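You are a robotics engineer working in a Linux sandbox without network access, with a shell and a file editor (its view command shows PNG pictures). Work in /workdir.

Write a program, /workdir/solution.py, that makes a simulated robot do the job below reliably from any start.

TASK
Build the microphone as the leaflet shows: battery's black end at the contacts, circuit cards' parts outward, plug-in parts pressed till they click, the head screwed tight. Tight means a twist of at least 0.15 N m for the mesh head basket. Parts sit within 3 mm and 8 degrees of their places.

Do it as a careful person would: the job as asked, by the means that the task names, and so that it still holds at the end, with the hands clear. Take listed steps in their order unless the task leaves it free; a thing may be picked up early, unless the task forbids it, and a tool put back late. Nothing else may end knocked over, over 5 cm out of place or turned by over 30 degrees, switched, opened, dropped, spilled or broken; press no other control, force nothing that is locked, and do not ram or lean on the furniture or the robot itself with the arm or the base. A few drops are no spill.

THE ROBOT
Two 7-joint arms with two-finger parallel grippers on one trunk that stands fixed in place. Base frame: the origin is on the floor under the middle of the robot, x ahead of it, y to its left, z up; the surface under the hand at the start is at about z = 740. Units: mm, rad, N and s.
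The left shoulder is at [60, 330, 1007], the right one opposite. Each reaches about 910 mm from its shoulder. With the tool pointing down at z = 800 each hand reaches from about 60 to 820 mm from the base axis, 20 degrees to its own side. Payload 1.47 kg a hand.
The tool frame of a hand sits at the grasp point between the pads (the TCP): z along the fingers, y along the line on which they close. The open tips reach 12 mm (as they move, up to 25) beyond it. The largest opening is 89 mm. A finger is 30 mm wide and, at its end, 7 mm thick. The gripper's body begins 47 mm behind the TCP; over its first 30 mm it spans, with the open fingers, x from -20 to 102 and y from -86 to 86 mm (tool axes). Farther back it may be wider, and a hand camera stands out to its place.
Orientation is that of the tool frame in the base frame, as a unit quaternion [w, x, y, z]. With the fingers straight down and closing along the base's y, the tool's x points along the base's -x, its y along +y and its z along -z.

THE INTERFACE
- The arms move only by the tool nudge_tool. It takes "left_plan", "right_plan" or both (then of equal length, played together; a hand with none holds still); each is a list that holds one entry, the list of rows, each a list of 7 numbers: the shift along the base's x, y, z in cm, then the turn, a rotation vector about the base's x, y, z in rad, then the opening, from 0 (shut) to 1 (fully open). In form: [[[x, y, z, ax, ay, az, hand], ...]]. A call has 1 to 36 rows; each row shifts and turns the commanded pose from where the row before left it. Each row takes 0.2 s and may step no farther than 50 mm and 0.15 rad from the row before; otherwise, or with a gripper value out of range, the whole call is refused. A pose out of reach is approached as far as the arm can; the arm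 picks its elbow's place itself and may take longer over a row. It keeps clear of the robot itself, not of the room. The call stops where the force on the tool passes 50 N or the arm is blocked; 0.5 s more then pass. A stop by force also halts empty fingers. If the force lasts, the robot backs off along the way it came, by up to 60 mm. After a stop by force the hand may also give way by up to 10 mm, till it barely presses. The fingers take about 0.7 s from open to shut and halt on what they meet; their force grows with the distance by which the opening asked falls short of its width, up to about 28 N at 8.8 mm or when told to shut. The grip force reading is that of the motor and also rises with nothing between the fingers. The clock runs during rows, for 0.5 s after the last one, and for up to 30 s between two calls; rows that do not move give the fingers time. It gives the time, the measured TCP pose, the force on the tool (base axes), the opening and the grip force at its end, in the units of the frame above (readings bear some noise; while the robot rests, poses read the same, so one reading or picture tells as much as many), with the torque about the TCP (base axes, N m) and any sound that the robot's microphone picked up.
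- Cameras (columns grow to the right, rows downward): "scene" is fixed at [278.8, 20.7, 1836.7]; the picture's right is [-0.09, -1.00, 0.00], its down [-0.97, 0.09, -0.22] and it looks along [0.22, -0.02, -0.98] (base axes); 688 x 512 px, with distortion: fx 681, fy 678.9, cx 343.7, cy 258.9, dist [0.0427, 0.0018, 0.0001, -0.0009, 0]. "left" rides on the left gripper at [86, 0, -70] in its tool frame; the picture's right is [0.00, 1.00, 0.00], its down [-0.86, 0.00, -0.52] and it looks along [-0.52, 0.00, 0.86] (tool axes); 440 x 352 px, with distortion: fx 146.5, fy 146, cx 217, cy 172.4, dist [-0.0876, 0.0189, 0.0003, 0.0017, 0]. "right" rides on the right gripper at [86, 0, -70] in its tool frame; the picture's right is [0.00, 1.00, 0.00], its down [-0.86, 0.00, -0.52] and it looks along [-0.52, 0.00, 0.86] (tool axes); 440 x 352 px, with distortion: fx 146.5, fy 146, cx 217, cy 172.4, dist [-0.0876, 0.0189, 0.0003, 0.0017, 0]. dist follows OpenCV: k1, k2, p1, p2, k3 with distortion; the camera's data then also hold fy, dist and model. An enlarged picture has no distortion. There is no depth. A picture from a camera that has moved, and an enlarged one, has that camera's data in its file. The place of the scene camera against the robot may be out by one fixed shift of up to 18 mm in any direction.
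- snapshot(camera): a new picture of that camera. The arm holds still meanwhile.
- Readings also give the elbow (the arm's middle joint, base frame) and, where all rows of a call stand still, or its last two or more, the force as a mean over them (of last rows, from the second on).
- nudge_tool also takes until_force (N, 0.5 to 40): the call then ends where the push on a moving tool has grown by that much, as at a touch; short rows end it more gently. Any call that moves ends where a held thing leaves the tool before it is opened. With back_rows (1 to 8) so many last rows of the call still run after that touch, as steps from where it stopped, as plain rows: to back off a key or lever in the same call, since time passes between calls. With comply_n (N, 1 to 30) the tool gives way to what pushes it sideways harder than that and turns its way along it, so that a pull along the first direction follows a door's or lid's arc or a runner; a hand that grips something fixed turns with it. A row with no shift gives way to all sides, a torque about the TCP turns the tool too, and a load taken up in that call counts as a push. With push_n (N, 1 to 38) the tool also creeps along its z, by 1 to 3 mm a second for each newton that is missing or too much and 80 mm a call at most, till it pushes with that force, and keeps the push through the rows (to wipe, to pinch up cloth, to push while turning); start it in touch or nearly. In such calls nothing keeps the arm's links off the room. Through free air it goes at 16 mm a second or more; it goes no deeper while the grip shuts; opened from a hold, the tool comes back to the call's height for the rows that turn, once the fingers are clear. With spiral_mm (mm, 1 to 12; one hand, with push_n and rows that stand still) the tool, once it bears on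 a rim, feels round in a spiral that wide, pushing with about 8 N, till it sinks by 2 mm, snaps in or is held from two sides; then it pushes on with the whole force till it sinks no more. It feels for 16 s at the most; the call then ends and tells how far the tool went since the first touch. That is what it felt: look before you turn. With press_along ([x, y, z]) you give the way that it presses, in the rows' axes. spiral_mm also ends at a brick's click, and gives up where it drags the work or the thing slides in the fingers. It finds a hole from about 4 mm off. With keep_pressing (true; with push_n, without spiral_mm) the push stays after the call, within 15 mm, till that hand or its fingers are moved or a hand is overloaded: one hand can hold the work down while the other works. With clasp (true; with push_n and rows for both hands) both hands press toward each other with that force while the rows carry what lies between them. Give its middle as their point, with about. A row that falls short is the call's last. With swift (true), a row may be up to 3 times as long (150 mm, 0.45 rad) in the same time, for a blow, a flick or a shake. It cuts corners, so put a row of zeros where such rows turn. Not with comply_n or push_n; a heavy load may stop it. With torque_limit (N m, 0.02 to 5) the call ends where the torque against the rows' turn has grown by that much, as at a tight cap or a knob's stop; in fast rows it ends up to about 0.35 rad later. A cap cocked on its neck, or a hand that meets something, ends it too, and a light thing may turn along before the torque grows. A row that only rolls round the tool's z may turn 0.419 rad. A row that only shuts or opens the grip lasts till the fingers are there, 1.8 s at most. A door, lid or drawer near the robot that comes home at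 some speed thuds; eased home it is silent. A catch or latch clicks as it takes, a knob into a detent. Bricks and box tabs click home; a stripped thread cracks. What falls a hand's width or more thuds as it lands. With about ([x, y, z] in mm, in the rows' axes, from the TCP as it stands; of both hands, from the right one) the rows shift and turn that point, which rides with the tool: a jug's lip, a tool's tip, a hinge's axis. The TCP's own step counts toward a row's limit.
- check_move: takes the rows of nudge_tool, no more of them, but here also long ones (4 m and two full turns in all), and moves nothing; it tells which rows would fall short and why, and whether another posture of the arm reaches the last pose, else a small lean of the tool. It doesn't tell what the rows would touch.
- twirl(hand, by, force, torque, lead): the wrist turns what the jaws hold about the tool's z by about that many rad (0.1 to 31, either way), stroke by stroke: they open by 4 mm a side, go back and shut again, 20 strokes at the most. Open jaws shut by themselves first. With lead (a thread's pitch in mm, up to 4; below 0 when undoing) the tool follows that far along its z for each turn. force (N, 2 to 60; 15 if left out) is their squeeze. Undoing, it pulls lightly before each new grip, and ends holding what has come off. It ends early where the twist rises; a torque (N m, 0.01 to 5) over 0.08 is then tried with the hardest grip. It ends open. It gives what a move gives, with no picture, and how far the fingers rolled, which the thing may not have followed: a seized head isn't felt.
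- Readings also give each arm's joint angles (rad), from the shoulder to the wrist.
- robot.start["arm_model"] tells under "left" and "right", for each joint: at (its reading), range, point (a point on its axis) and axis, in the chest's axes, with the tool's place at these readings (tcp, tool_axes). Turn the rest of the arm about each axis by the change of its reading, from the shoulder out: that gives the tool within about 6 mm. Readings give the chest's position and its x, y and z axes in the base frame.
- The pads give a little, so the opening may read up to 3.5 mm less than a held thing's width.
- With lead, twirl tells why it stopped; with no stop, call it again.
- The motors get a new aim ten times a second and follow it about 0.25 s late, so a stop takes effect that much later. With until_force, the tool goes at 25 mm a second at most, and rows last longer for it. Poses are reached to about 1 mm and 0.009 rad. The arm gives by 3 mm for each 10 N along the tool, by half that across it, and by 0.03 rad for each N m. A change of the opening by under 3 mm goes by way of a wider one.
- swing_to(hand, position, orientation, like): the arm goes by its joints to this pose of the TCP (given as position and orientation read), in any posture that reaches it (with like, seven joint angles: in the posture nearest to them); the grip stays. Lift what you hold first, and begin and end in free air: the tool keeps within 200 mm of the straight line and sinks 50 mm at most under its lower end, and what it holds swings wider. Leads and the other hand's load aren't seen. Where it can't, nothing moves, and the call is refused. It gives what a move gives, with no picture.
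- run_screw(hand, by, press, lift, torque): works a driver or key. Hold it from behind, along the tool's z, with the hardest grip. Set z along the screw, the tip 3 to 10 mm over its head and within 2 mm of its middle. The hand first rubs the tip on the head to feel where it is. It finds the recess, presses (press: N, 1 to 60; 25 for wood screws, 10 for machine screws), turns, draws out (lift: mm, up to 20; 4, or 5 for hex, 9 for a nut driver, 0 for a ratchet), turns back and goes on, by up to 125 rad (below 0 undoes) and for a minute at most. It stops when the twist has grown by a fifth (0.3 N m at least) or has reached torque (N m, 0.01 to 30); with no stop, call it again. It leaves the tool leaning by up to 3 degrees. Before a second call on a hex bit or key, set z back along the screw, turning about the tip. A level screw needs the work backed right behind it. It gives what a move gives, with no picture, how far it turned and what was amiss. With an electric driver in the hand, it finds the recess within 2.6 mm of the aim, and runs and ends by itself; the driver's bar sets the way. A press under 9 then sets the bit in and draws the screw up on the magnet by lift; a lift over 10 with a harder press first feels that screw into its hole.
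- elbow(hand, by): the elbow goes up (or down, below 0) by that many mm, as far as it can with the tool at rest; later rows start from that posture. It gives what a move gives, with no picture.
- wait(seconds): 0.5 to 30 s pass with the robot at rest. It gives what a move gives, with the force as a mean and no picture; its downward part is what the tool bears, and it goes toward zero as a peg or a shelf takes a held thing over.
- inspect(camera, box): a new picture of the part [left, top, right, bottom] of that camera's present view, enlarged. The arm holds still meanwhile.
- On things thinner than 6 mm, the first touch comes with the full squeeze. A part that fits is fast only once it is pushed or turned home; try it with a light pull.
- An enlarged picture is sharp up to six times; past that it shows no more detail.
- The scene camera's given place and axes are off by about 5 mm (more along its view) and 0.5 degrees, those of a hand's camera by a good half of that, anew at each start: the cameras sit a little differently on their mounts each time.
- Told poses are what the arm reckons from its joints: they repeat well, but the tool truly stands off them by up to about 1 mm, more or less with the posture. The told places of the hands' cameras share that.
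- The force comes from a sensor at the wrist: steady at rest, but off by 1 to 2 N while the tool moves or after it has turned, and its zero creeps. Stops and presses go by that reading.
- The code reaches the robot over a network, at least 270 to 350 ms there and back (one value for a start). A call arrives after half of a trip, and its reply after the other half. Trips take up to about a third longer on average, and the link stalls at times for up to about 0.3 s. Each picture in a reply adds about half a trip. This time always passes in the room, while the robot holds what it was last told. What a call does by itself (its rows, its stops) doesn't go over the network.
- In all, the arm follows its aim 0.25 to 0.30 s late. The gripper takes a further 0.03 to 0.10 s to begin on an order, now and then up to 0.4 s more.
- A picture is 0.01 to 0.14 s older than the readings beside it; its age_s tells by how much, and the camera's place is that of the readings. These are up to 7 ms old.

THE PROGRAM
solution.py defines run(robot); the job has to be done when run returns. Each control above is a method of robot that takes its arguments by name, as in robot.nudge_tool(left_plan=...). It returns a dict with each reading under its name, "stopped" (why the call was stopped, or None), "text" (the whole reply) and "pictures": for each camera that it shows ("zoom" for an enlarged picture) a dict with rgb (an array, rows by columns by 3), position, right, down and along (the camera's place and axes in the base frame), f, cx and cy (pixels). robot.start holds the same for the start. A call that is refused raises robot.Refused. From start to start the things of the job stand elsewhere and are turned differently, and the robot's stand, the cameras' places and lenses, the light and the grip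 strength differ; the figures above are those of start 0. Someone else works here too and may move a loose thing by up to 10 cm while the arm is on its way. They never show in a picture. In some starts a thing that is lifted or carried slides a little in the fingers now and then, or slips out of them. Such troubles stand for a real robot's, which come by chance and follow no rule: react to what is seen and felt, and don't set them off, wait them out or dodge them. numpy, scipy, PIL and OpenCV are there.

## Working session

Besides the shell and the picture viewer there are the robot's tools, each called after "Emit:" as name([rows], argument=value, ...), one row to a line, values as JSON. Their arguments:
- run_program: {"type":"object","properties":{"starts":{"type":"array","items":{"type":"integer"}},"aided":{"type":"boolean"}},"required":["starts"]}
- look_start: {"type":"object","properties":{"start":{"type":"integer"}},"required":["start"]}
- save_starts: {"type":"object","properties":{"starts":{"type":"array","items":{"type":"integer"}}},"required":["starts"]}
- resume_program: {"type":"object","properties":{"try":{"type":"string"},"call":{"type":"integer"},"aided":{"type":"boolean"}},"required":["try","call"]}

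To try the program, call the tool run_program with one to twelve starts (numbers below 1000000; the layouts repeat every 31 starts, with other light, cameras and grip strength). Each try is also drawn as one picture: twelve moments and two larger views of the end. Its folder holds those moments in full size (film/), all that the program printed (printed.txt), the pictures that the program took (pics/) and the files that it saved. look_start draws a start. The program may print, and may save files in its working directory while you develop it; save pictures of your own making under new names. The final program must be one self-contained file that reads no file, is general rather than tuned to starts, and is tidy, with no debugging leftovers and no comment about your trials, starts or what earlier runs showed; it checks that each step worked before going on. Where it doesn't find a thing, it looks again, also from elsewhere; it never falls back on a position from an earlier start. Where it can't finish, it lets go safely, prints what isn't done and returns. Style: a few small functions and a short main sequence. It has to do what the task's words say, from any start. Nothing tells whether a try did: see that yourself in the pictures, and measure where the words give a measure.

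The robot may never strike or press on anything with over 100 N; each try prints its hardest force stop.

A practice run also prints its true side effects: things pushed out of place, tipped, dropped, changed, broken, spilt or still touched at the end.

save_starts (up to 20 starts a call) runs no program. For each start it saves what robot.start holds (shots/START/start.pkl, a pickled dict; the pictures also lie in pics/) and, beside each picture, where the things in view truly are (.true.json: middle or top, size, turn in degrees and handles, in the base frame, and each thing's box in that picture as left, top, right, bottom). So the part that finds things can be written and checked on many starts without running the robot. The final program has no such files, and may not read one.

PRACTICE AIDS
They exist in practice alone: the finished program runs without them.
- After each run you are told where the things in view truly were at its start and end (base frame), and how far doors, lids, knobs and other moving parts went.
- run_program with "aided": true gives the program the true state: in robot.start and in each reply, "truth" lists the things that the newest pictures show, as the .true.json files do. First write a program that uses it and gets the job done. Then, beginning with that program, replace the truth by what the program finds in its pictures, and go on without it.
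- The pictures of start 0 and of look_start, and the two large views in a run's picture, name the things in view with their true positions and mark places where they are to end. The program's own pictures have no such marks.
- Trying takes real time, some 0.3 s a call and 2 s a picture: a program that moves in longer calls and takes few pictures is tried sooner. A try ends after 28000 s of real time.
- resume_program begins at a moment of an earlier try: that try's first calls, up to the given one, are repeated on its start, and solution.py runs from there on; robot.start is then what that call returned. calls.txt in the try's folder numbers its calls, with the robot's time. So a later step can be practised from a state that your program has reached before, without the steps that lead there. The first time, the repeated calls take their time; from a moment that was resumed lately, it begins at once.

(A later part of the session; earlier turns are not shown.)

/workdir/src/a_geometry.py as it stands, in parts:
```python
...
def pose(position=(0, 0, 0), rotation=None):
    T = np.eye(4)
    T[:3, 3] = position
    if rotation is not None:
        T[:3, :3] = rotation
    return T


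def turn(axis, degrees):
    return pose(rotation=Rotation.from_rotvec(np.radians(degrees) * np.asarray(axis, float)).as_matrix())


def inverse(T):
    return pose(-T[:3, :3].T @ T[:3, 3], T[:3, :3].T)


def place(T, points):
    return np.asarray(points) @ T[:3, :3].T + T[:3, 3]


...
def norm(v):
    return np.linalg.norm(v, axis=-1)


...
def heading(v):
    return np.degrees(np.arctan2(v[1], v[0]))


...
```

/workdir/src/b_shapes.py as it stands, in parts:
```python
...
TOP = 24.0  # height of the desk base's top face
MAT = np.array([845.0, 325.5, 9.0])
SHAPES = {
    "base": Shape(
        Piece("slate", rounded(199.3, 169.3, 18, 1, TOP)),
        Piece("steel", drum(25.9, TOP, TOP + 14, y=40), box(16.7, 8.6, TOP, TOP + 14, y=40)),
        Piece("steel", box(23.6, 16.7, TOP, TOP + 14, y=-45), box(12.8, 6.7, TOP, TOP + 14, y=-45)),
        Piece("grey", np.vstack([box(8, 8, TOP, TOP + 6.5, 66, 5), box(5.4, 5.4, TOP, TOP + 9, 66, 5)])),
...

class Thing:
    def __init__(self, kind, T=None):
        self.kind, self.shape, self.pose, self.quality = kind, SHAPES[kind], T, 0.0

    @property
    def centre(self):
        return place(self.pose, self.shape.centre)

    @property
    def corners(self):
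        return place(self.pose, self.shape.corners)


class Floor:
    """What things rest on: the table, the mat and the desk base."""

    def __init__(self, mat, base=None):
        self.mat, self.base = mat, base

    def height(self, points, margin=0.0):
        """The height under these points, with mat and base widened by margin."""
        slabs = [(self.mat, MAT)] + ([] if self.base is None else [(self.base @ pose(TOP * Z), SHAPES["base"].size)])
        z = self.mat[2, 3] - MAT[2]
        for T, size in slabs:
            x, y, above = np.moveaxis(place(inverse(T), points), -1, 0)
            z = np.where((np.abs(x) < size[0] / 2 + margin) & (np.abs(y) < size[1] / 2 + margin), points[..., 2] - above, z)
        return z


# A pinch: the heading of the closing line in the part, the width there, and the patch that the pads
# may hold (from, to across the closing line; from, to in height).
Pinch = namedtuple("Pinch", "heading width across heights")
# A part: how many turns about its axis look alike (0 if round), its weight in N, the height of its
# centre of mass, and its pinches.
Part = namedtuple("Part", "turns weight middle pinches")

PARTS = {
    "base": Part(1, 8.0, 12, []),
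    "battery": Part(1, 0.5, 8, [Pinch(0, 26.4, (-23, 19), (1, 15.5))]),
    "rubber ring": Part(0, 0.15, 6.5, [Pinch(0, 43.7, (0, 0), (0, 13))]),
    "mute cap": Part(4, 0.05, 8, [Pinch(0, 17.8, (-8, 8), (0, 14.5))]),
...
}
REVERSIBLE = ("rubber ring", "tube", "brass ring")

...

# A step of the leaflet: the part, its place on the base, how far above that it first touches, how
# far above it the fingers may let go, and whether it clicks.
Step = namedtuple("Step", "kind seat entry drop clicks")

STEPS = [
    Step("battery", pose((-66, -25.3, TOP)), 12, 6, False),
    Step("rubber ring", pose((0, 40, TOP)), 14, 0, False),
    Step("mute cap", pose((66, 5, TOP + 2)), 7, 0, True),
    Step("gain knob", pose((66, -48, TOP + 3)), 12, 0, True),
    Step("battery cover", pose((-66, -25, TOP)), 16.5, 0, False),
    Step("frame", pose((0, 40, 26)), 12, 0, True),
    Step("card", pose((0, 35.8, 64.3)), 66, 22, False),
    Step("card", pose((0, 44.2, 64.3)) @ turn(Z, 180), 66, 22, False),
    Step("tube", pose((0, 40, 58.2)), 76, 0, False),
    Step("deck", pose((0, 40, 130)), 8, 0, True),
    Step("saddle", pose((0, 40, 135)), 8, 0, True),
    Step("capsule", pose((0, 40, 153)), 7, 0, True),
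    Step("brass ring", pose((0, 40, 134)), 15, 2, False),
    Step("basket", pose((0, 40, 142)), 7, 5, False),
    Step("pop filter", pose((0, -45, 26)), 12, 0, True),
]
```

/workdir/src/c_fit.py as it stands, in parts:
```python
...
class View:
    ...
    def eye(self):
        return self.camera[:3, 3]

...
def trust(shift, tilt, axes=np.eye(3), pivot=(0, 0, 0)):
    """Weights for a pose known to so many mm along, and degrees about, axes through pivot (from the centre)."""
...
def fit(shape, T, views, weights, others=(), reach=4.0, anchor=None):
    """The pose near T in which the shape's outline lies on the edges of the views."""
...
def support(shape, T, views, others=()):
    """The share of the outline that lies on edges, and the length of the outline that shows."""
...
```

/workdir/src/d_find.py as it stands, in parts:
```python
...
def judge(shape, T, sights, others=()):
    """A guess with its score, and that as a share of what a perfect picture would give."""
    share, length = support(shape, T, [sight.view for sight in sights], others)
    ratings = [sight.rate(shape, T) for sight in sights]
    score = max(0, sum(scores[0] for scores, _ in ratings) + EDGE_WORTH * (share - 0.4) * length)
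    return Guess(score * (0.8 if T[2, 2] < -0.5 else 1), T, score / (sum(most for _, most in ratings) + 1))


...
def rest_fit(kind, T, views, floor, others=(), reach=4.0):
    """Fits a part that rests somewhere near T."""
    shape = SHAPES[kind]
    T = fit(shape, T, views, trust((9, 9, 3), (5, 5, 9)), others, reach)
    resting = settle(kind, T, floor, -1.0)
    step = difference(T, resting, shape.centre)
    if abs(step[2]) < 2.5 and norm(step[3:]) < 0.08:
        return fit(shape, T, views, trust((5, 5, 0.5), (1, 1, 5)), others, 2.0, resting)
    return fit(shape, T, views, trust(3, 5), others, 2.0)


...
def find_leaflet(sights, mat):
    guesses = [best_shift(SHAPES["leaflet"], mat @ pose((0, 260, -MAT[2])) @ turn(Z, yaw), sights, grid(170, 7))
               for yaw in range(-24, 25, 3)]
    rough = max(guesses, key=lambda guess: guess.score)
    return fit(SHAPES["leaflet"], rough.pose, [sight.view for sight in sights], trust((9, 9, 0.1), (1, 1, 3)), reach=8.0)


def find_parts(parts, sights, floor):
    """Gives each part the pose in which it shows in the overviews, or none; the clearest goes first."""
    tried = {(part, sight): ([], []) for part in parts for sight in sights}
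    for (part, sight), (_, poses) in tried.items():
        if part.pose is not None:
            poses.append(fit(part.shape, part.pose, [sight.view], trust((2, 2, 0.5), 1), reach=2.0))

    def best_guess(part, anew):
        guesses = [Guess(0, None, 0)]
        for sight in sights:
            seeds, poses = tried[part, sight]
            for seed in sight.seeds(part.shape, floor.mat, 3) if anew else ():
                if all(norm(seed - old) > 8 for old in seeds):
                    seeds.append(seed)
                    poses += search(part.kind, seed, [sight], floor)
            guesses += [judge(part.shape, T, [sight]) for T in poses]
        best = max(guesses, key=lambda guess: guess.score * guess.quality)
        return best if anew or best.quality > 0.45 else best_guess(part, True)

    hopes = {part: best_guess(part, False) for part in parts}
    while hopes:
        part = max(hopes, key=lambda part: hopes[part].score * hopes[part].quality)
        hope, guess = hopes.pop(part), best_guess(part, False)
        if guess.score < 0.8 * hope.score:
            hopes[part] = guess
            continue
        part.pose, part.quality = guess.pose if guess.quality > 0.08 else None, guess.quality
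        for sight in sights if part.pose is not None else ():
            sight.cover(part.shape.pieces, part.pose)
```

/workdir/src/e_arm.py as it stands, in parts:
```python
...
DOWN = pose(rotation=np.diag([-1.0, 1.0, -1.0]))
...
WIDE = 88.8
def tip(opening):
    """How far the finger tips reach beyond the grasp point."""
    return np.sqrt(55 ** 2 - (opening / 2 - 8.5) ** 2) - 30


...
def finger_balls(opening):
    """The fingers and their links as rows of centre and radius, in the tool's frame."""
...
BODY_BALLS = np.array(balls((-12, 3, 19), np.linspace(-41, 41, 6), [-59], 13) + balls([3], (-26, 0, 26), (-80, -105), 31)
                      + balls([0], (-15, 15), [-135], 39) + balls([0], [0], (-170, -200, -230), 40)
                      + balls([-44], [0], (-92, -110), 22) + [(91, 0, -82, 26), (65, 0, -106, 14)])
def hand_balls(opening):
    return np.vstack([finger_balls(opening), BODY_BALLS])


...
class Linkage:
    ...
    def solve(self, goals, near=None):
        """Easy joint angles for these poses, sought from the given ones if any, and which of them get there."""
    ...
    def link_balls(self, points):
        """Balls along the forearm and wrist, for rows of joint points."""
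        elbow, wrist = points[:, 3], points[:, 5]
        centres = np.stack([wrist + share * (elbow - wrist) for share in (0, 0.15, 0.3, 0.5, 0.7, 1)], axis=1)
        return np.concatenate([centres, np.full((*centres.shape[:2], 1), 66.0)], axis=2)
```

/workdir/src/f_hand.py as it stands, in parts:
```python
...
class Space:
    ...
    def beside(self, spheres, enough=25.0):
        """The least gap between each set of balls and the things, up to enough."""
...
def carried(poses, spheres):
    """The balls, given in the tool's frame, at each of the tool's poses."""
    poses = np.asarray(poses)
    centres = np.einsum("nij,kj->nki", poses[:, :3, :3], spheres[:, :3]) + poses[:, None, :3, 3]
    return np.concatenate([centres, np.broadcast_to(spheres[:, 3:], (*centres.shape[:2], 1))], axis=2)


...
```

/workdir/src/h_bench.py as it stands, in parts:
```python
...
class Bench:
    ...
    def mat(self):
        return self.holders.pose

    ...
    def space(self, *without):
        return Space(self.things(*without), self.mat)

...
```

View /workdir/view/d011_start46.png

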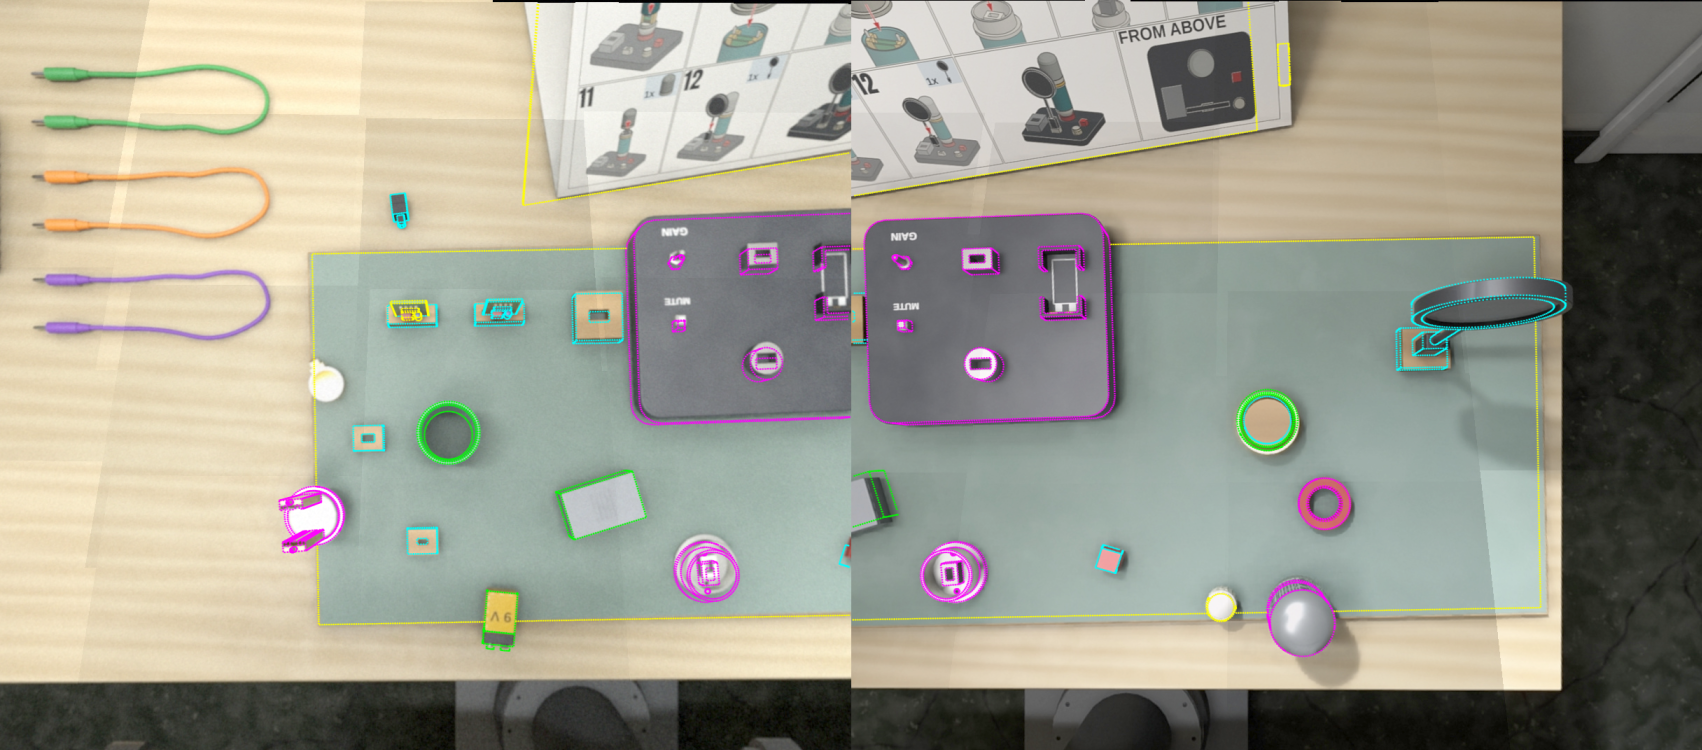

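View /workdir/view/d012_start72.png

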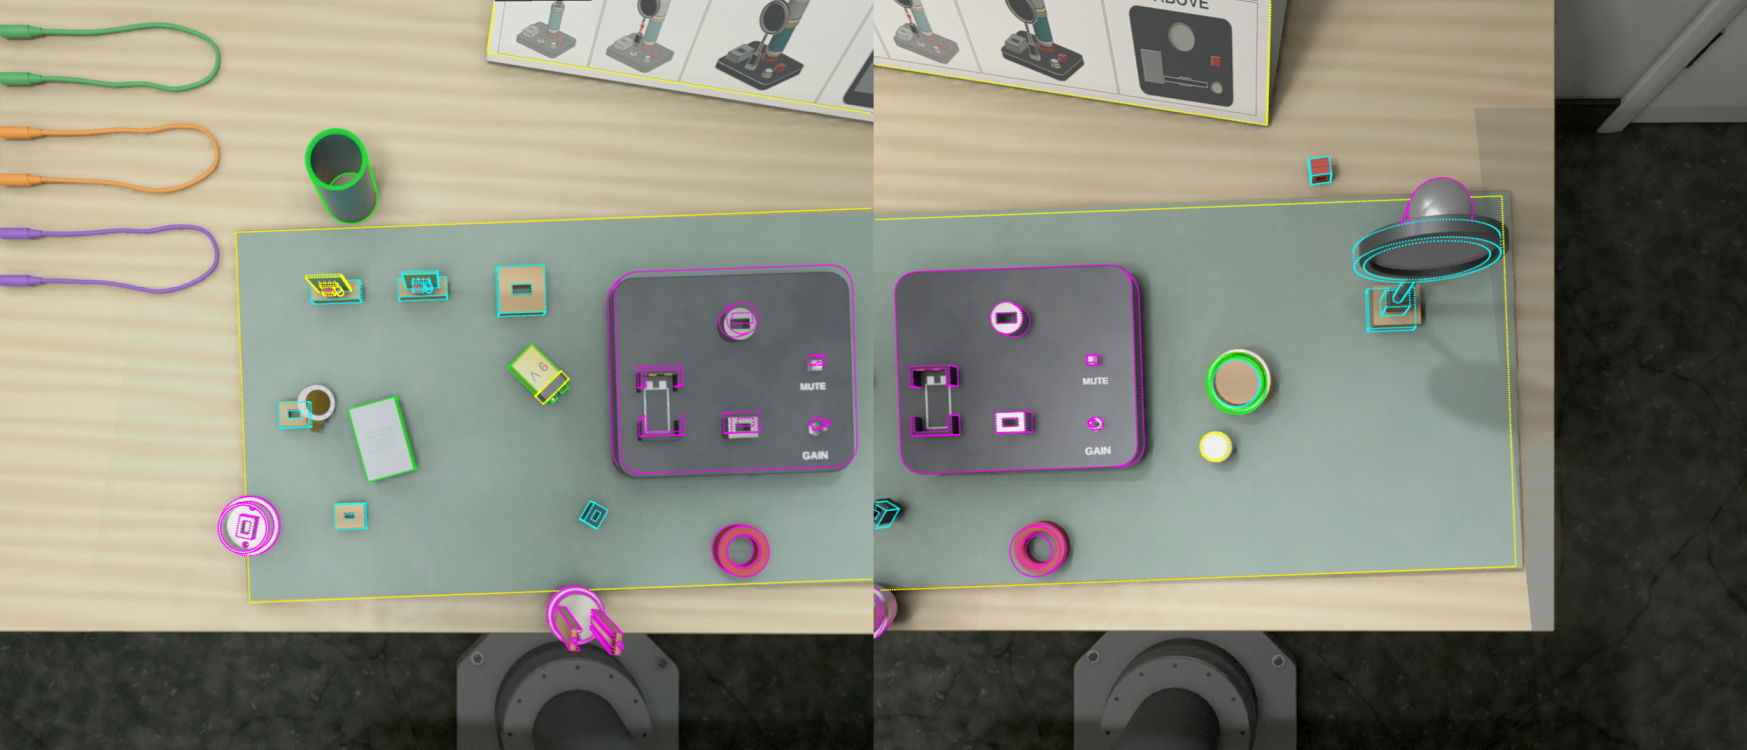

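```bash
cd /workdir && rm -rf /tmp/src_bak3 && cp -r src /tmp/src_bak3 && python3 - <<'EOF'
import re
def sub(path, old, new, count=1):
    s=open(path).read()
    assert old in s, (path, old[:60])
    open(path,'w').write(s.replace(old,new,count))

# ---------------- shapes
p='src/b_shapes.py'
s=open(p).read()
a=s.index('class Thing:'); b=s.index('REVERSIBLE = ')
s=s[:a]+'''class Thing:
    def __init__(self, kind, T=None):
        self.kind, self.shape, self.pose = kind, SHAPES[kind], T
        self.quality, self.examined, self.not_at = 0.0, False, []

    @property
    def centre(self):
        return place(self.pose, self.shape.centre)

    @property
    def corners(self):
        return place(self.pose, self.shape.corners)


class Floor:
    """What things rest on: the table and the mat and, if its pose is given, the desk base and the holders."""

    def __init__(self, mat, base=None):
        self.mat, self.slabs = mat, [(mat, MAT)]
        blocks = [(mat, piece) for piece in SHAPES["holders"].pieces] + [(base, SHAPES["base"].pieces[0])]
        for T, piece in blocks if base is not None else ():
            size = np.ptp(piece.corners, axis=0)
            self.slabs.append((T @ pose(piece.centre + size[2] / 2 * Z), size))

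    def height(self, points, margin=0.0):
        """The height under these points, with all slabs widened by margin."""
        z = self.mat[2, 3] - MAT[2]
        for T, size in self.slabs:
            x, y, above = np.moveaxis(place(inverse(T), points), -1, 0)
            z = np.where((np.abs(x) < size[0] / 2 + margin) & (np.abs(y) < size[1] / 2 + margin), points[..., 2] - above, z)
        return z


# A pinch: a frame in the part whose x is the closing line, the width there, and the patch that the
# pads may hold (from, to along the frame's y; from, to along its z).
Pinch = namedtuple("Pinch", "frame width across heights")
# A part: how many turns about its axis look alike (0 if round), its weight in N, the height of its
# centre of mass, and its pinches.
Part = namedtuple("Part", "turns weight middle pinches")
FRONT, SIDE = np.eye(4), turn(Z, 90)


def all_round(width, heights, step):
    return [Pinch(turn(Z, degrees), width, (0, 0), heights) for degrees in range(0, 180, step)]


def endwise(length, across, along):
    return Pinch(pose(length / 2 * Z) @ turn(Y, 90), length, across, along)


PARTS = {
    "base": Part(1, 8.0, 12, []),
    "battery": Part(1, 0.5, 8, [Pinch(FRONT, 26.4, (-23, 19), (1, 15.5)), Pinch(SIDE, 48.7, (-9, 9), (5, 12)),
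                                endwise(16.6, (-23, 19), (-12, 12))]),
    "rubber ring": Part(0, 0.15, 6.5, [Pinch(FRONT, 43.7, (0, 0), (0, 13))]),
    "mute cap": Part(4, 0.05, 8, [Pinch(FRONT, 17.8, (-8, 8), (0, 14.5)), endwise(14.8, (-8, 8), (-8, 8))]),
    "gain knob": Part(0, 0.2, 9, [Pinch(FRONT, 25.3, (0, 0), (0, 12))]),
    "battery cover": Part(2, 0.2, 14, [Pinch(FRONT, 40.6, (-31, 31), (0, 21)), Pinch(SIDE, 63.6, (-20, 20), (0, 21))]),
    "frame": Part(2, 1.2, 38, [Pinch(SIDE, 16, (-18, 18), (40, 104)), Pinch(FRONT, 36.5, (-8, 8), (40, 104)),
                               *all_round(48, (24.2, 32.2), 20)]),
    "card": Part(1, 0.1, 30, [Pinch(SIDE, 2, (-14, 14), (50, 62)), Pinch(FRONT, 27.8, (-1, 1), (14, 62)),
                              Pinch(pose(0.4 * X), 16.1, (-5, -2), (20, 31))]),
    "tube": Part(0, 1.0, 36, [Pinch(FRONT, 48, (0, 0), (0, 72))]),
    "deck": Part(2, 0.6, 6, [*all_round(43, (5, 18.5), 15), *all_round(51.8, (0, 4), 45)]),
    "saddle": Part(2, 0.05, 15, [Pinch(SIDE, 13, (-8.5, 8.5), (8, 25)), Pinch(FRONT, 17.8, (-6, 6), (8, 25)),
                                 endwise(25, (-3, 3), (-4, 4))]),
    "capsule": Part(2, 0.2, 23, [Pinch(SIDE, 9.8, (-10, 10), (16, 36)), endwise(40, (-2, 2), (-2, 2)),
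                                 *[Pinch(pose(25.1 * Z) @ turn(Y, a), 29.9, (-4.5, 4.5), (0, 0)) for a in (0, 20, 40)]]),
    "brass ring": Part(0, 0.4, 4, [Pinch(FRONT, 51.6, (0, 0), (0, 8))]),
    "basket": Part(0, 0.6, 36, [Pinch(FRONT, 50.8, (0, 0), (13, 58))]),
    "pop filter": Part(2, 0.4, 115, [Pinch(SIDE, 10, (-10, 10), (190, 197)), Pinch(SIDE, 14, (-9, 9), (12, 44)),
                                     Pinch(FRONT, 20, (-6, 6), (12, 44)), *all_round(7.6, (46, 106), 20)]),
}
'''+s[b:]
a=s.index('# A step of the leaflet')
s=s[:a]+'''# A step of the leaflet: the part, its place on the base, how far above that it first touches, how
# far above it the fingers may let go (the least first), and whether it clicks.
Step = namedtuple("Step", "kind seat entry drops clicks")

STEPS = [
    Step("battery", pose((-66, -25.3, TOP)), 12, (6, 8), False),
    Step("rubber ring", pose((0, 40, TOP)), 14, (0,), False),
    Step("mute cap", pose((66, 5, TOP + 2)), 7, (0,), True),
    Step("gain knob", pose((66, -48, TOP + 3)), 12, (0,), True),
    Step("battery cover", pose((-66, -25, TOP)), 16.5, (0,), False),
    Step("frame", pose((0, 40, 26)), 12, (0,), True),
    Step("card", pose((0, 35.8, 64.3)), 66, (22, 34, 46), False),
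    Step("card", pose((0, 44.2, 64.3)) @ turn(Z, 180), 66, (22, 34, 46), False),
    Step("tube", pose((0, 40, 58.2)), 76, (0,), False),
    Step("deck", pose((0, 40, 130)), 8, (0,), True),
    Step("saddle", pose((0, 40, 135)), 8, (0,), True),
    Step("capsule", pose((0, 40, 153)), 7, (0,), True),
    Step("brass ring", pose((0, 40, 134)), 15, (2,), False),
    Step("basket", pose((0, 40, 142)), 7, (7,), False),
    Step("pop filter", pose((0, -45, 26)), 12, (0,), True),
]
'''
open(p,'w').write(s)

# ---------------- finding
p='src/d_find.py'
sub(p,'''    if abs(step[2]) < 2.5 and norm(step[3:]) < 0.08:
        return fit(shape, T, views, trust((5, 5, 0.5), (1, 1, 5)), others, 2.0, resting)
    return fit(shape, T, views, trust(3, 5), others, 2.0)
''','''    resting = fit(shape, T, views, trust((5, 5, 0.5), (1, 1, 5)), others, 2.0, resting)
    if abs(step[2]) < 2.5 and norm(step[3:]) < 0.08:
        return resting
    propped = fit(shape, T, views, trust(3, 5), others, 2.0)
    return propped if support(shape, propped, views, others)[0] > support(shape, resting, views, others)[0] + 0.08 else resting
''')
sub(p,'''    rough = max(guesses, key=lambda guess: guess.score)
    return fit(SHAPES["leaflet"], rough.pose, [sight.view for sight in sights], trust((9, 9, 0.1), (1, 1, 3)), reach=8.0)
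''','''    return fit_leaflet(max(guesses, key=lambda guess: guess.score).pose, [sight.view for sight in sights])


def fit_leaflet(T, views):
    shape, weights = SHAPES["leaflet"], trust((9, 9, 0.1), (0.5, 0.5, 3))
    fits = [fit(shape, T @ pose(aside * X), views, weights, reach=8.0) for aside in range(-30, 31, 10)]
    return max(fits, key=lambda T: support(shape, T, views)[0])
''')
sub(p,'''            guesses += [judge(part.shape, T, [sight]) for T in poses]
        best = max(guesses, key=lambda guess: guess.score * guess.quality)
''','''            guesses += [weighed(part, judge(part.shape, T, [sight])) for T in poses]
        best = max(guesses, key=lambda guess: guess.score * guess.quality)
''')
sub(p,'''def find_parts(parts, sights, floor):
''','''def weighed(part, guess):
    """A guess that counts for more where the part was last seen, and for less where it was sought in vain."""
    centre, odds = place(guess.pose, part.shape.centre), 0.7 if guess.pose[2, 2] < -0.5 else 1.0
    odds *= 0.3 ** sum(norm(centre - old) < 15 for old in part.not_at)
    odds *= 1.4 if part.pose is not None and norm(centre - part.centre) < 8 else 1.0
    return guess._replace(score=odds * guess.score)


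def find_parts(parts, sights, floor):
''')
sub(p,'''        part.pose, part.quality = guess.pose if guess.quality > 0.08 else None, guess.quality
''','''        part.pose, part.quality, part.examined = guess.pose if guess.quality > 0.08 else None, guess.quality, False
''')
EOF
cat > src/g_plan.py <<'EOF'


# ---------------------------------------------------------------- choosing a grip

# Grips that differ only in where the pads lie: the tool's poses in the part's frame, how poorly
# each holds, and the part's width there.
Grips = namedtuple("Grips", "poses costs width")
# A place for the tool, with the arm's joints and the fingers' opening there.
Stand = namedtuple("Stand", "pose joints opening")
Plan = namedtuple("Plan", "cost hand grip width stand")


def likenesses(kind):
    """The turns that leave a part as it is."""
    count = PARTS[kind].turns or 24
    turns = [turn(Z, 360 * k / count) for k in range(count)]
    if kind in REVERSIBLE:
        turns += [T @ pose(2 * SHAPES[kind].centre) @ turn(X, 180) for T in turns]
    return np.array(turns)


def nearest_likeness(kind, T, reference):
    """The pose that looks like T and is turned least from reference."""
    options = T @ likenesses(kind)
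    T = options[np.einsum("nij,ij->n", options[:, :3, :3], reference[:3, :3]).argmax()]
    return T if PARTS[kind].turns else T @ turn(Z, heading(T[:3, :3].T @ reference[:3, 0]))


def pad_cost(patch, forward, aside, end, weight, middle):
    """How poorly a pad holds this patch when it points forward and its end lies there; the weight acts at middle."""
    inward = np.c_[(end - patch) @ forward, 16 - np.abs((patch - end) @ aside), 36 - (end - patch) @ forward].min(axis=1)
    held = patch[inward > 0]
    if len(held) < 2 or inward.max() < 2.9:
        return np.inf
    spread = np.sqrt(held.var(axis=0).sum()) + 1
    lever = norm(held.mean(axis=0) - middle)
    off_middle = (held.mean(axis=0) - end) @ aside
    return (2.5 / spread) ** 2 + (5.5 / inward.max()) ** 2 + weight * lever / spread / 5 + (off_middle / 12) ** 2


@functools.cache
def grips(kind):
    """The ways to hold a part, by pinch and lean of the tool."""
    part, tree, found = PARTS[kind], cKDTree(SHAPES[kind].points), []
    for pinch, lean in itertools.product(part.pinches, range(-165, 181, 15)):
        patch = np.array(list(itertools.product(*[np.linspace(a, b, int((b - a) / 1.5) + 1) for a, b in pinch[2:]])))
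        forward, aside = turn(X, lean)[1:3, 1:3] @ [0, -1], turn(X, lean)[1:3, 1]
        spheres, span = hand_balls(pinch.width + 0.8), max(8, np.ptp(patch @ aside) / 2 - 6)
        ends = [((patch @ forward).min() + depth) * forward + ((patch @ aside).mean() + offset) * aside
                for depth in (3, 4, 5, 6, 7.5, 9, 12, 16, 22, 30, 38, 46) for offset in np.linspace(-span, span, 5)]
        middle = place(inverse(pinch.frame), part.middle * Z)[1:]
        costs = np.array([pad_cost(patch, forward, aside, end, part.weight, middle) for end in ends])
        spots = np.array([pinch.frame @ pose((0, *(end - tip(pinch.width) * forward))) for end in ends])[costs < 8]
        for side in (1, -1) if part.turns == 1 else (1,):
            poses = spots @ (turn(X, lean) @ turn(Z, 90 * side) @ DOWN)
            gaps = tree.query(carried(poses, spheres)[..., :3], distance_upper_bound=50)[0] - spheres[:, 3]
            fine = (gaps.min(axis=1) > -0.2) & (gaps[:, -len(BODY_BALLS):].min(axis=1) > 6)
            if fine.any():
                found.append(Grips(poses[fine], costs[costs < 8][fine] + 0.25 * slopes(poses[:1]) ** 2, pinch.width))
    return found


def slopes(poses):
    """How far the tool leans from straight down, in rad."""
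    return np.arccos(np.clip(-poses[:, 2, 2], -1, 1))


def room_costs(space, poses, width, opening, slack=0.0):
    """How cramped a hand is at each of these poses, shut and open, and on its way back from there."""
    fingers = carried(poses, np.vstack([finger_balls(width), finger_balls(opening)]))
    body = carried(poses, BODY_BALLS)
    costs, low = np.full(len(poses), np.inf), space.above(fingers)
    clear = (low > 0.3 - slack) & (space.above(body) > 8 - 2 * slack)
    if clear.any():
        back = np.c_[-poses[clear, :3, 2], np.zeros(clear.sum())][:, None]
        near = np.minimum(space.beside(fingers[clear], 6), space.beside(fingers[clear, 1::2] + 25 * back, 6))
        wide = np.min([space.beside(body[clear] + way, 20) for way in (0, 50 * back, 100 * back, [0, 0, 45, 0])], axis=0)
        cost = 2 * (1 - near / 6) ** 2 + 2 * (1 - wide / 20) ** 2 + 2 * np.clip(1 - low[clear] / 3, 0, 1) ** 2
        costs[clear] = np.where((near > 0.3 - slack) & (wide > 5 - 2 * slack), cost, np.inf)
    return costs


def reach_costs(hand, space, poses, lift, back=0.0):
    """How strained the arm is at each of these poses and when raised and drawn back from there; and its joints."""
    costs, joints = np.full(len(poses), np.inf), np.zeros((len(poses), 7))
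    tried = np.flatnonzero((norm(place_all(poses, -150 * Z) - hand.arm.shoulder) < 800) & (slopes(poses) < 1.85))
    tried = tried[space.gap(carried(poses[tried] @ pose(-15 * Z), BODY_BALLS[::3]), 1) > -10]
    if len(tried):
        joints[tried], ok = hand.arm.solve(poses[tried])
        tried = tried[ok]
    if len(tried):
        raised, ok = hand.arm.solve(pose(lift * Z) @ poses[tried] @ pose(-back * Z), joints[tried])
        gap = space.gap(hand.arm.link_balls(hand.arm.forward(joints[tried])[1]))
        strain = hand.arm.strain(joints[tried]) + hand.arm.strain(raised) / 2
        across = (np.maximum(-hand.side * poses[tried, 1, 3], 0) / 350) ** 2
        costs[tried] = np.where(ok & (gap > 5), strain + across + 1 - gap / 25 + 0.4 * slopes(poses[tried]) ** 2, np.inf)
    for T in hand.failed_at:
        costs += 3 * ((norm(poses[:, :3, 3] - T[:3, 3]) < 60) & (np.einsum("nij,ij->n", poses[:, :3, :3], T[:3, :3]) > 2.8))
    return costs, joints


def place_all(poses, point):
    return poses[:, :3, :3] @ point + poses[:, :3, 3]


class Site:
    """Where a hand is to take or put a part: the poses that the part may have there, and the room round it."""

    def __init__(self, space, poses, lift, back, openings, costs=0.0):
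        self.space, self.poses, self.retreat, self.openings = space, np.asarray(poses), (lift, back), openings
        self.costs, self.slack = costs, 0.0

    def reach(self, hand, families):
        """For each family of grips (row) and pose of the part (column) the cost of reaching there."""
        middles = np.array([family.poses[family.costs.argmin()] for family in families])
        costs, _ = reach_costs(hand, self.space, (self.poses[None] @ middles[:, None]).reshape(-1, 4, 4), *self.retreat)
        return costs.reshape(len(families), -1) + self.costs

    def room(self, family, reach):
        """For each grip of a family the least cost here, and the tool's pose and the opening for it."""
        order = np.argsort(reach)[:np.isfinite(reach).sum()]
        openings = [min(family.width + extra, WIDE) for extra in self.openings]
        for columns in np.array_split(order, -(-len(order) // 8))[:6]:
            poses = self.poses[columns][None] @ family.poses[:, None]
            costs = np.stack([room_costs(self.space, poses.reshape(-1, 4, 4), family.width, opening, self.slack)
                              .reshape(poses.shape[:2]) + reach[columns] + 0.7 * k for k, opening in enumerate(openings)], axis=2)
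            if np.isfinite(costs).any():
                break
        column, opening = np.unravel_index(costs.reshape(len(poses), -1).argmin(axis=1), costs.shape[1:])
        return costs.min(axis=(1, 2)), poses[np.arange(len(poses)), column], np.array(openings)[opening]

    def stand(self, hand, T, opening):
        reach, joints = reach_costs(hand, self.space, T[None], *self.retreat)
        return Stand(T, joints[0], opening) if np.isfinite(reach[0]) else None


def reachable(hand, families, sites):
    """The families with which this hand reaches all sites, each with its costs of reaching them."""
    entries = [(family,) for family in families]
    for site in sites:
        rows = site.reach(hand, [entry[0] for entry in entries]) if entries else []
        entries = [(*entry, row) for entry, row in zip(entries, rows) if np.isfinite(row).any()]
    return entries


def best_plan(hands, families, *sites):
    """The hand and grip that serve these sites best, with its stand at the first; None if there is none."""
    ranked = [(family.costs.min() + sum(row.min() for row in rows), hand, family, rows)
              for hand in hands for family, *rows in reachable(hand, families, sites)]
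    best, enough = None, np.inf
    for bound, hand, family, rows in sorted(ranked, key=lambda entry: entry[0]):
        if bound >= enough:
            break
        totals, rooms = family.costs, []
        for site, row in zip(sites, rows):
            if np.isfinite(totals).any():
                rooms.append(site.room(family, row))
                totals = totals + rooms[-1][0]
        for k in np.argsort(totals)[:3]:
            if totals[k] < (best.cost if best else np.inf):
                stands = [site.stand(hand, poses[k], openings[k]) for site, (_, poses, openings) in zip(sites, rooms)]
                if all(stands):
                    best = Plan(totals[k], hand, family.poses[k], family.width, stands[0])
                    enough = bound + 0.4 * (best.cost - bound) - 0.1
    return best


def onward_costs(hands, families, here, there):
    """For each pose of the site here, about what it costs to bring the part from it to the site there."""
    best = np.full(len(here.poses), np.inf)
    for hand in hands:
        for family, second, first in reachable(hand, families, (there, here)):
            costs, columns = family.costs + there.room(family, second)[0], np.flatnonzero(np.isfinite(first))
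            poses = (here.poses[columns][None] @ family.poses[np.isfinite(costs), None]).reshape(-1, 4, 4)
            low = here.space.above(carried(poses, hand_balls(family.width))).reshape(-1, len(columns))
            costs = np.where(low > 0.5, costs[np.isfinite(costs), None] + 2 * np.clip(1 - low / 3, 0, 1) ** 2, np.inf)
            best[columns] = np.minimum(best[columns], first[columns] + costs.min(axis=0, initial=np.inf))
    return best


def wobble(kind, T):
    """How easily a part that rests at T, on a floor at height 0, tips over."""
    corners = place(T, SHAPES[kind].corners)
    _, footprint, _ = cv2.minAreaRect(corners[corners[:, 2] < 1.5, :2].astype(np.float32))
    return (place(T, PARTS[kind].middle * Z)[2] / (min(footprint) + 1)) ** 2
EOF
grep -n "clear_height\|def build" src/*.py
```

```text
src/h_bench.py:192:    def build_in(self, part, seat):
src/i_job.py:74:def clear_height(bench, part, seat):
src/i_job.py:102:    clear = clear_height(bench, part, step.seat)
src/i_job.py:149:def build(bench, step):
src/i_job.py:159:            Site(space, seat @ likes[:24], clear_height(bench, part, step.seat) - step.drop + 15, (8,))])
```

```bash
cd /workdir && grep -rhoi "[^'.;]*left the tool[^']*" runs/*/ --include=*.txt | sort | uniq -c | head; grep -rho "'stopped': '[^']*" runs/*/log.txt | cut -c1-110 | sed 's/row [0-9]*//' | sort | uniq -c; cat runs/020_start0/calls.txt | tail -5; ls runs/020_start0 | head -30; grep -n "twirl\|spiral" runs/0{14,20}_start0/log.txt | cut -c1-600
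```

```text
      1 01] stopped in row 4 (right hand): the held thing left the tool; the commanded pose is now the measured one
      1 03] stopped in row 4 (right hand): the held thing left the tool; the commanded pose is now the measured one
      2 stopped in row 3 (left hand): the held thing left the tool; the commanded pose is now the 
      2 stopped in row 4 (right hand): the held thing left the tool; the commanded pose is now the
      1 stopped left stopped in row 12 (left hand): the held thing left the tool; the commanded pose is now the measured one
      1 'stopped': 'stopped in  (left hand): it sank and bears again, or is held from two sides; the comm
      2 'stopped': 'stopped in  (left hand): the arm was blocked (hand on something outside); the command
      2 'stopped': 'stopped in  (left hand): the arm was blocked; the commanded pose is now the measured 
      2 'stopped': 'stopped in  (left hand): the force on the tool changed by as much as was asked; the 
     14 'stopped': 'stopped in  (left hand): the force on the tool changed by as much as was asked; the c
      1 'stopped': 'stopped in  (left hand): the force on the tool passed its limit at 50 N (the readings
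      1 'stopped': 'stopped in  (left hand): the force on the tool passed its limit at 52 N (the readings
      1 'stopped': 'stopped in  (left hand): the force on the tool passed its limit at 55 N (the readings
      3 'stopped': 'stopped in  (left hand): the force on the tool passed its limit at 56 N (the readings
      2 'stopped': 'stopped in  (left hand): the held thing left the tool; the commanded pose is now the 
      5 'stopped': 'stopped in  (right hand): it sank and bears again, or is held from two sides; the com
      6 'stopped': 'stopped in  (right hand): the force on the tool changed by as much as was asked; the
     14 'stopped': 'stopped in  (right hand): the force on the tool changed by as much as was asked; the 
      1 'stopped': 'stopped in  (right hand): the force on the tool passed its limit at 60 N (the reading
      1 'stopped': 'stopped in  (right hand): the force on the tool passed its limit at 61 N (the reading
      2 'stopped': 'stopped in  (right hand): the held thing left the tool; the commanded pose is now the
      1 'stopped': 'stopped in  (right hand): the torque grew by the amount asked; the commanded pose is
      1 'stopped': 'stopped in  (right hand): the torque grew by the amount asked; the commanded pose is 
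      1 'stopped': 'the twist at the wrist rose to the torque asked for
550 1001.8 s nudge_tool
551 1003.5 s nudge_tool
552 1003.7 s inspect
553 1004.2 s inspect
554 1010.5 s nudge_tool
calls.txt
exam_487_0.jpg
exam_487_0.pkl
exam_487_1.jpg
exam_487_1.pkl
exam_491_0.jpg
exam_491_0.pkl
exam_491_1.jpg
exam_491_1.pkl
exam_527_0.jpg
exam_527_0.pkl
exam_527_1.jpg
exam_527_1.pkl
film
film.png
hold_497.jpg
hold_497.pkl
hold_505.jpg
hold_505.pkl
hold_535.jpg
hold_535.pkl
hold_543.jpg
hold_543.pkl
log.txt
pics
printed.txt
seat_515.jpg
seat_515.pkl
seat_553.jpg
seat_553.pkl
runs/014_start0/log.txt:19:[110 168s 178r]     nudge_tool {'push_n': 10.0, 'press_along': [0, 0, -1], 'spiral_mm': 3} {'stopped': 'stopped in row 8 (right hand): it sank and bears again, or is held from two sides; the com', 'the right tool went since the first touch': [0.3, 1.1, -11.5]}
runs/014_start0/log.txt:20:[110 168s 178r]    push 10 {'spiral_mm': 3} t: 167.9
runs/014_start0/log.txt:84:[196 321s 328r]     nudge_tool {'push_n': 20.0, 'press_along': [0, 0, -1], 'spiral_mm': 3} {'stopped': 'stopped in row 8 (right hand): it sank and bears again, or is held from two sides; the com', 'the right tool went since the first touch': [-0.6, -0.4, -8.6], 'heard': 'snap'}
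runs/014_start0/log.txt:85:[196 321s 328r]    push 20 {'spiral_mm': 3} t: 321.3
runs/020_start0/log.txt:37:[518 935s 220r]     twirl {'hand': 'right', 'by': 25.0, 'force': 15, 'torque': 0.25, 'lead': 2.0} {'fingers rolled': 18.326, 'strokes': 7}
runs/020_start0/log.txt:38:[518 935s 220r] twirl t: 934.8
runs/020_start0/log.txt:62:[520 956s 263r]     twirl {'hand': 'right', 'by': 25.0, 'force': 15, 'torque': 0.25, 'lead': 2.0} {'stopped': 'the twist at the wrist rose to the torque asked for', 'fingers rolled': 0.524, 'strokes': 2}
runs/020_start0/log.txt:63:[520 956s 263r] twirl t: 956.5
```

```bash
cd /workdir && grep -rl "left the tool" runs/*/ --include=*.txt; grep -n -B6 -A3 "left the tool" runs/01[3-9]*/log.txt runs/02*/log.txt | cut -c1-260 | head -50
```

```text
runs/006_start4/printed.txt
runs/009_start4/log.txt
runs/021_start0/log.txt
runs/022_start0/log.txt
runs/021_start0/log.txt-14-[123 199s 209r]    route False 110 40 [-1.04 -0.52 -0.08  2.05 -0.04  1.61  0.03] [ 0.87  0.12 -0.06  2.43 -1.25  0.45  1.95]
runs/021_start0/log.txt-15-[124 205s 216r]    went 28 [ 0.46  0.13  0.36  2.42 -1.3   0.49  1.97] 
runs/021_start0/log.txt-16-[126 209s 221r] open 24.0
runs/021_start0/log.txt-17-[127 211s 226r] (423.4,-16.0,802.1) yaw -0.6 z(0.581,0.006,-0.81) [ 8.5  3.5 -0.1] [-0.04, -0.13, 0.2] None
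runs/021_start0/log.txt-18-[128 212s 231r] (405.5,-23.9,802.2) yaw -0.8 z(0.579,0.005,-0.82) [ 7.9  4.2 -0.4] [-0.02, -0.06, 0.03] None
runs/021_start0/log.txt-19-[129 214s 237r] (388.5,-31.4,802.2) yaw -1.0 z(0.581,0.006,-0.81) [10.1  4.6 -0.3] [0.13, -0.11, 0.13] None
runs/021_start0/log.txt:20:[130 216s 240r]     nudge_tool {} {'stopped': 'stopped in row 4 (right hand): the held thing left the tool; the commanded pose is now the'}
runs/021_start0/log.txt:21:[130 216s 240r] (373.1,-38.2,801.3) yaw -1.1 z(0.576,0.001,-0.82) [0.  0.4 0.3] [-0.02, -0.03, -0.03] stopped in row 4 (right hand): the held thing left the tool; the commanded pose is now the measured one
runs/021_start0/log.txt-22-[132 218s 245r]    route False 50 0 [ 0.84 -0.1   0.08  2.65 -1.22  0.5   2.02] [-1.15 -0.51  0.    2.05  0.    1.6  -0.02]
runs/021_start0/log.txt-23-[133 224s 251r]    went 21 [-0.05 -0.75 -0.66  2.02 -0.44  1.75  0.49] 
--
runs/022_start0/log.txt-11- [  0.     0.     0.     1.  ]] [1.63]
runs/022_start0/log.txt-12-[334 562s 253r]    route False 50 50 [ 0.54  0.39  0.05  1.67 -0.02  1.09 -2.54] [ 0.87  0.12 -0.06  2.43 -1.26  0.45  1.94]
runs/022_start0/log.txt-13-[335 569s 259r]    went 30 [ 0.36  0.14  0.47  2.42 -1.33  0.52  1.99] 
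runs/022_start0/log.txt-14-[337 573s 263r] open 24.0
runs/022_start0/log.txt-15-[338 575s 268r] (425.2,-15.6,802.3) yaw -0.0 z(0.588,0.002,-0.81) [10.5  4.2  0. ] [0.07, -0.11, 0.22] None
runs/022_start0/log.txt-16-[339 576s 272r] (407.4,-23.4,802.5) yaw -0.3 z(0.586,0.007,-0.81) [10.1  4.1  0.1] [0.1, -0.13, 0.13] None
runs/022_start0/log.txt:17:[340 578s 277r]     nudge_tool {} {'stopped': 'stopped in row 4 (right hand): the held thing left the tool; the commanded pose is now the'}
runs/022_start0/log.txt:18:[340 578s 277r] (383.4,-32.7,801.2) yaw -0.0 z(0.578,0.002,-0.82) [ 0.  -0.2  0.7] [0.01, -0.01, -0.01] stopped in row 4 (right hand): the held thing left the tool; the commanded pose is now the measured one
runs/022_start0/log.txt-19-[341 580s 279r] (365.6,-40.5,801.4) yaw -0.0 z(0.579,0.002,-0.82) [ 0.4 -0.2 -0.3] [0.03, 0.03, 0.02] None
runs/022_start0/log.txt-20-[343 583s 281r]    route False 0 0 [ 0.85 -0.12  0.09  2.67 -1.21  0.51  2.01] [-1.15 -0.51  0.    2.05  0.    1.6  -0.02]
runs/022_start0/log.txt-21-[344 588s 285r]    went 21 [-0.26 -0.67 -0.56  2.04 -0.34  1.68  0.37] 
```

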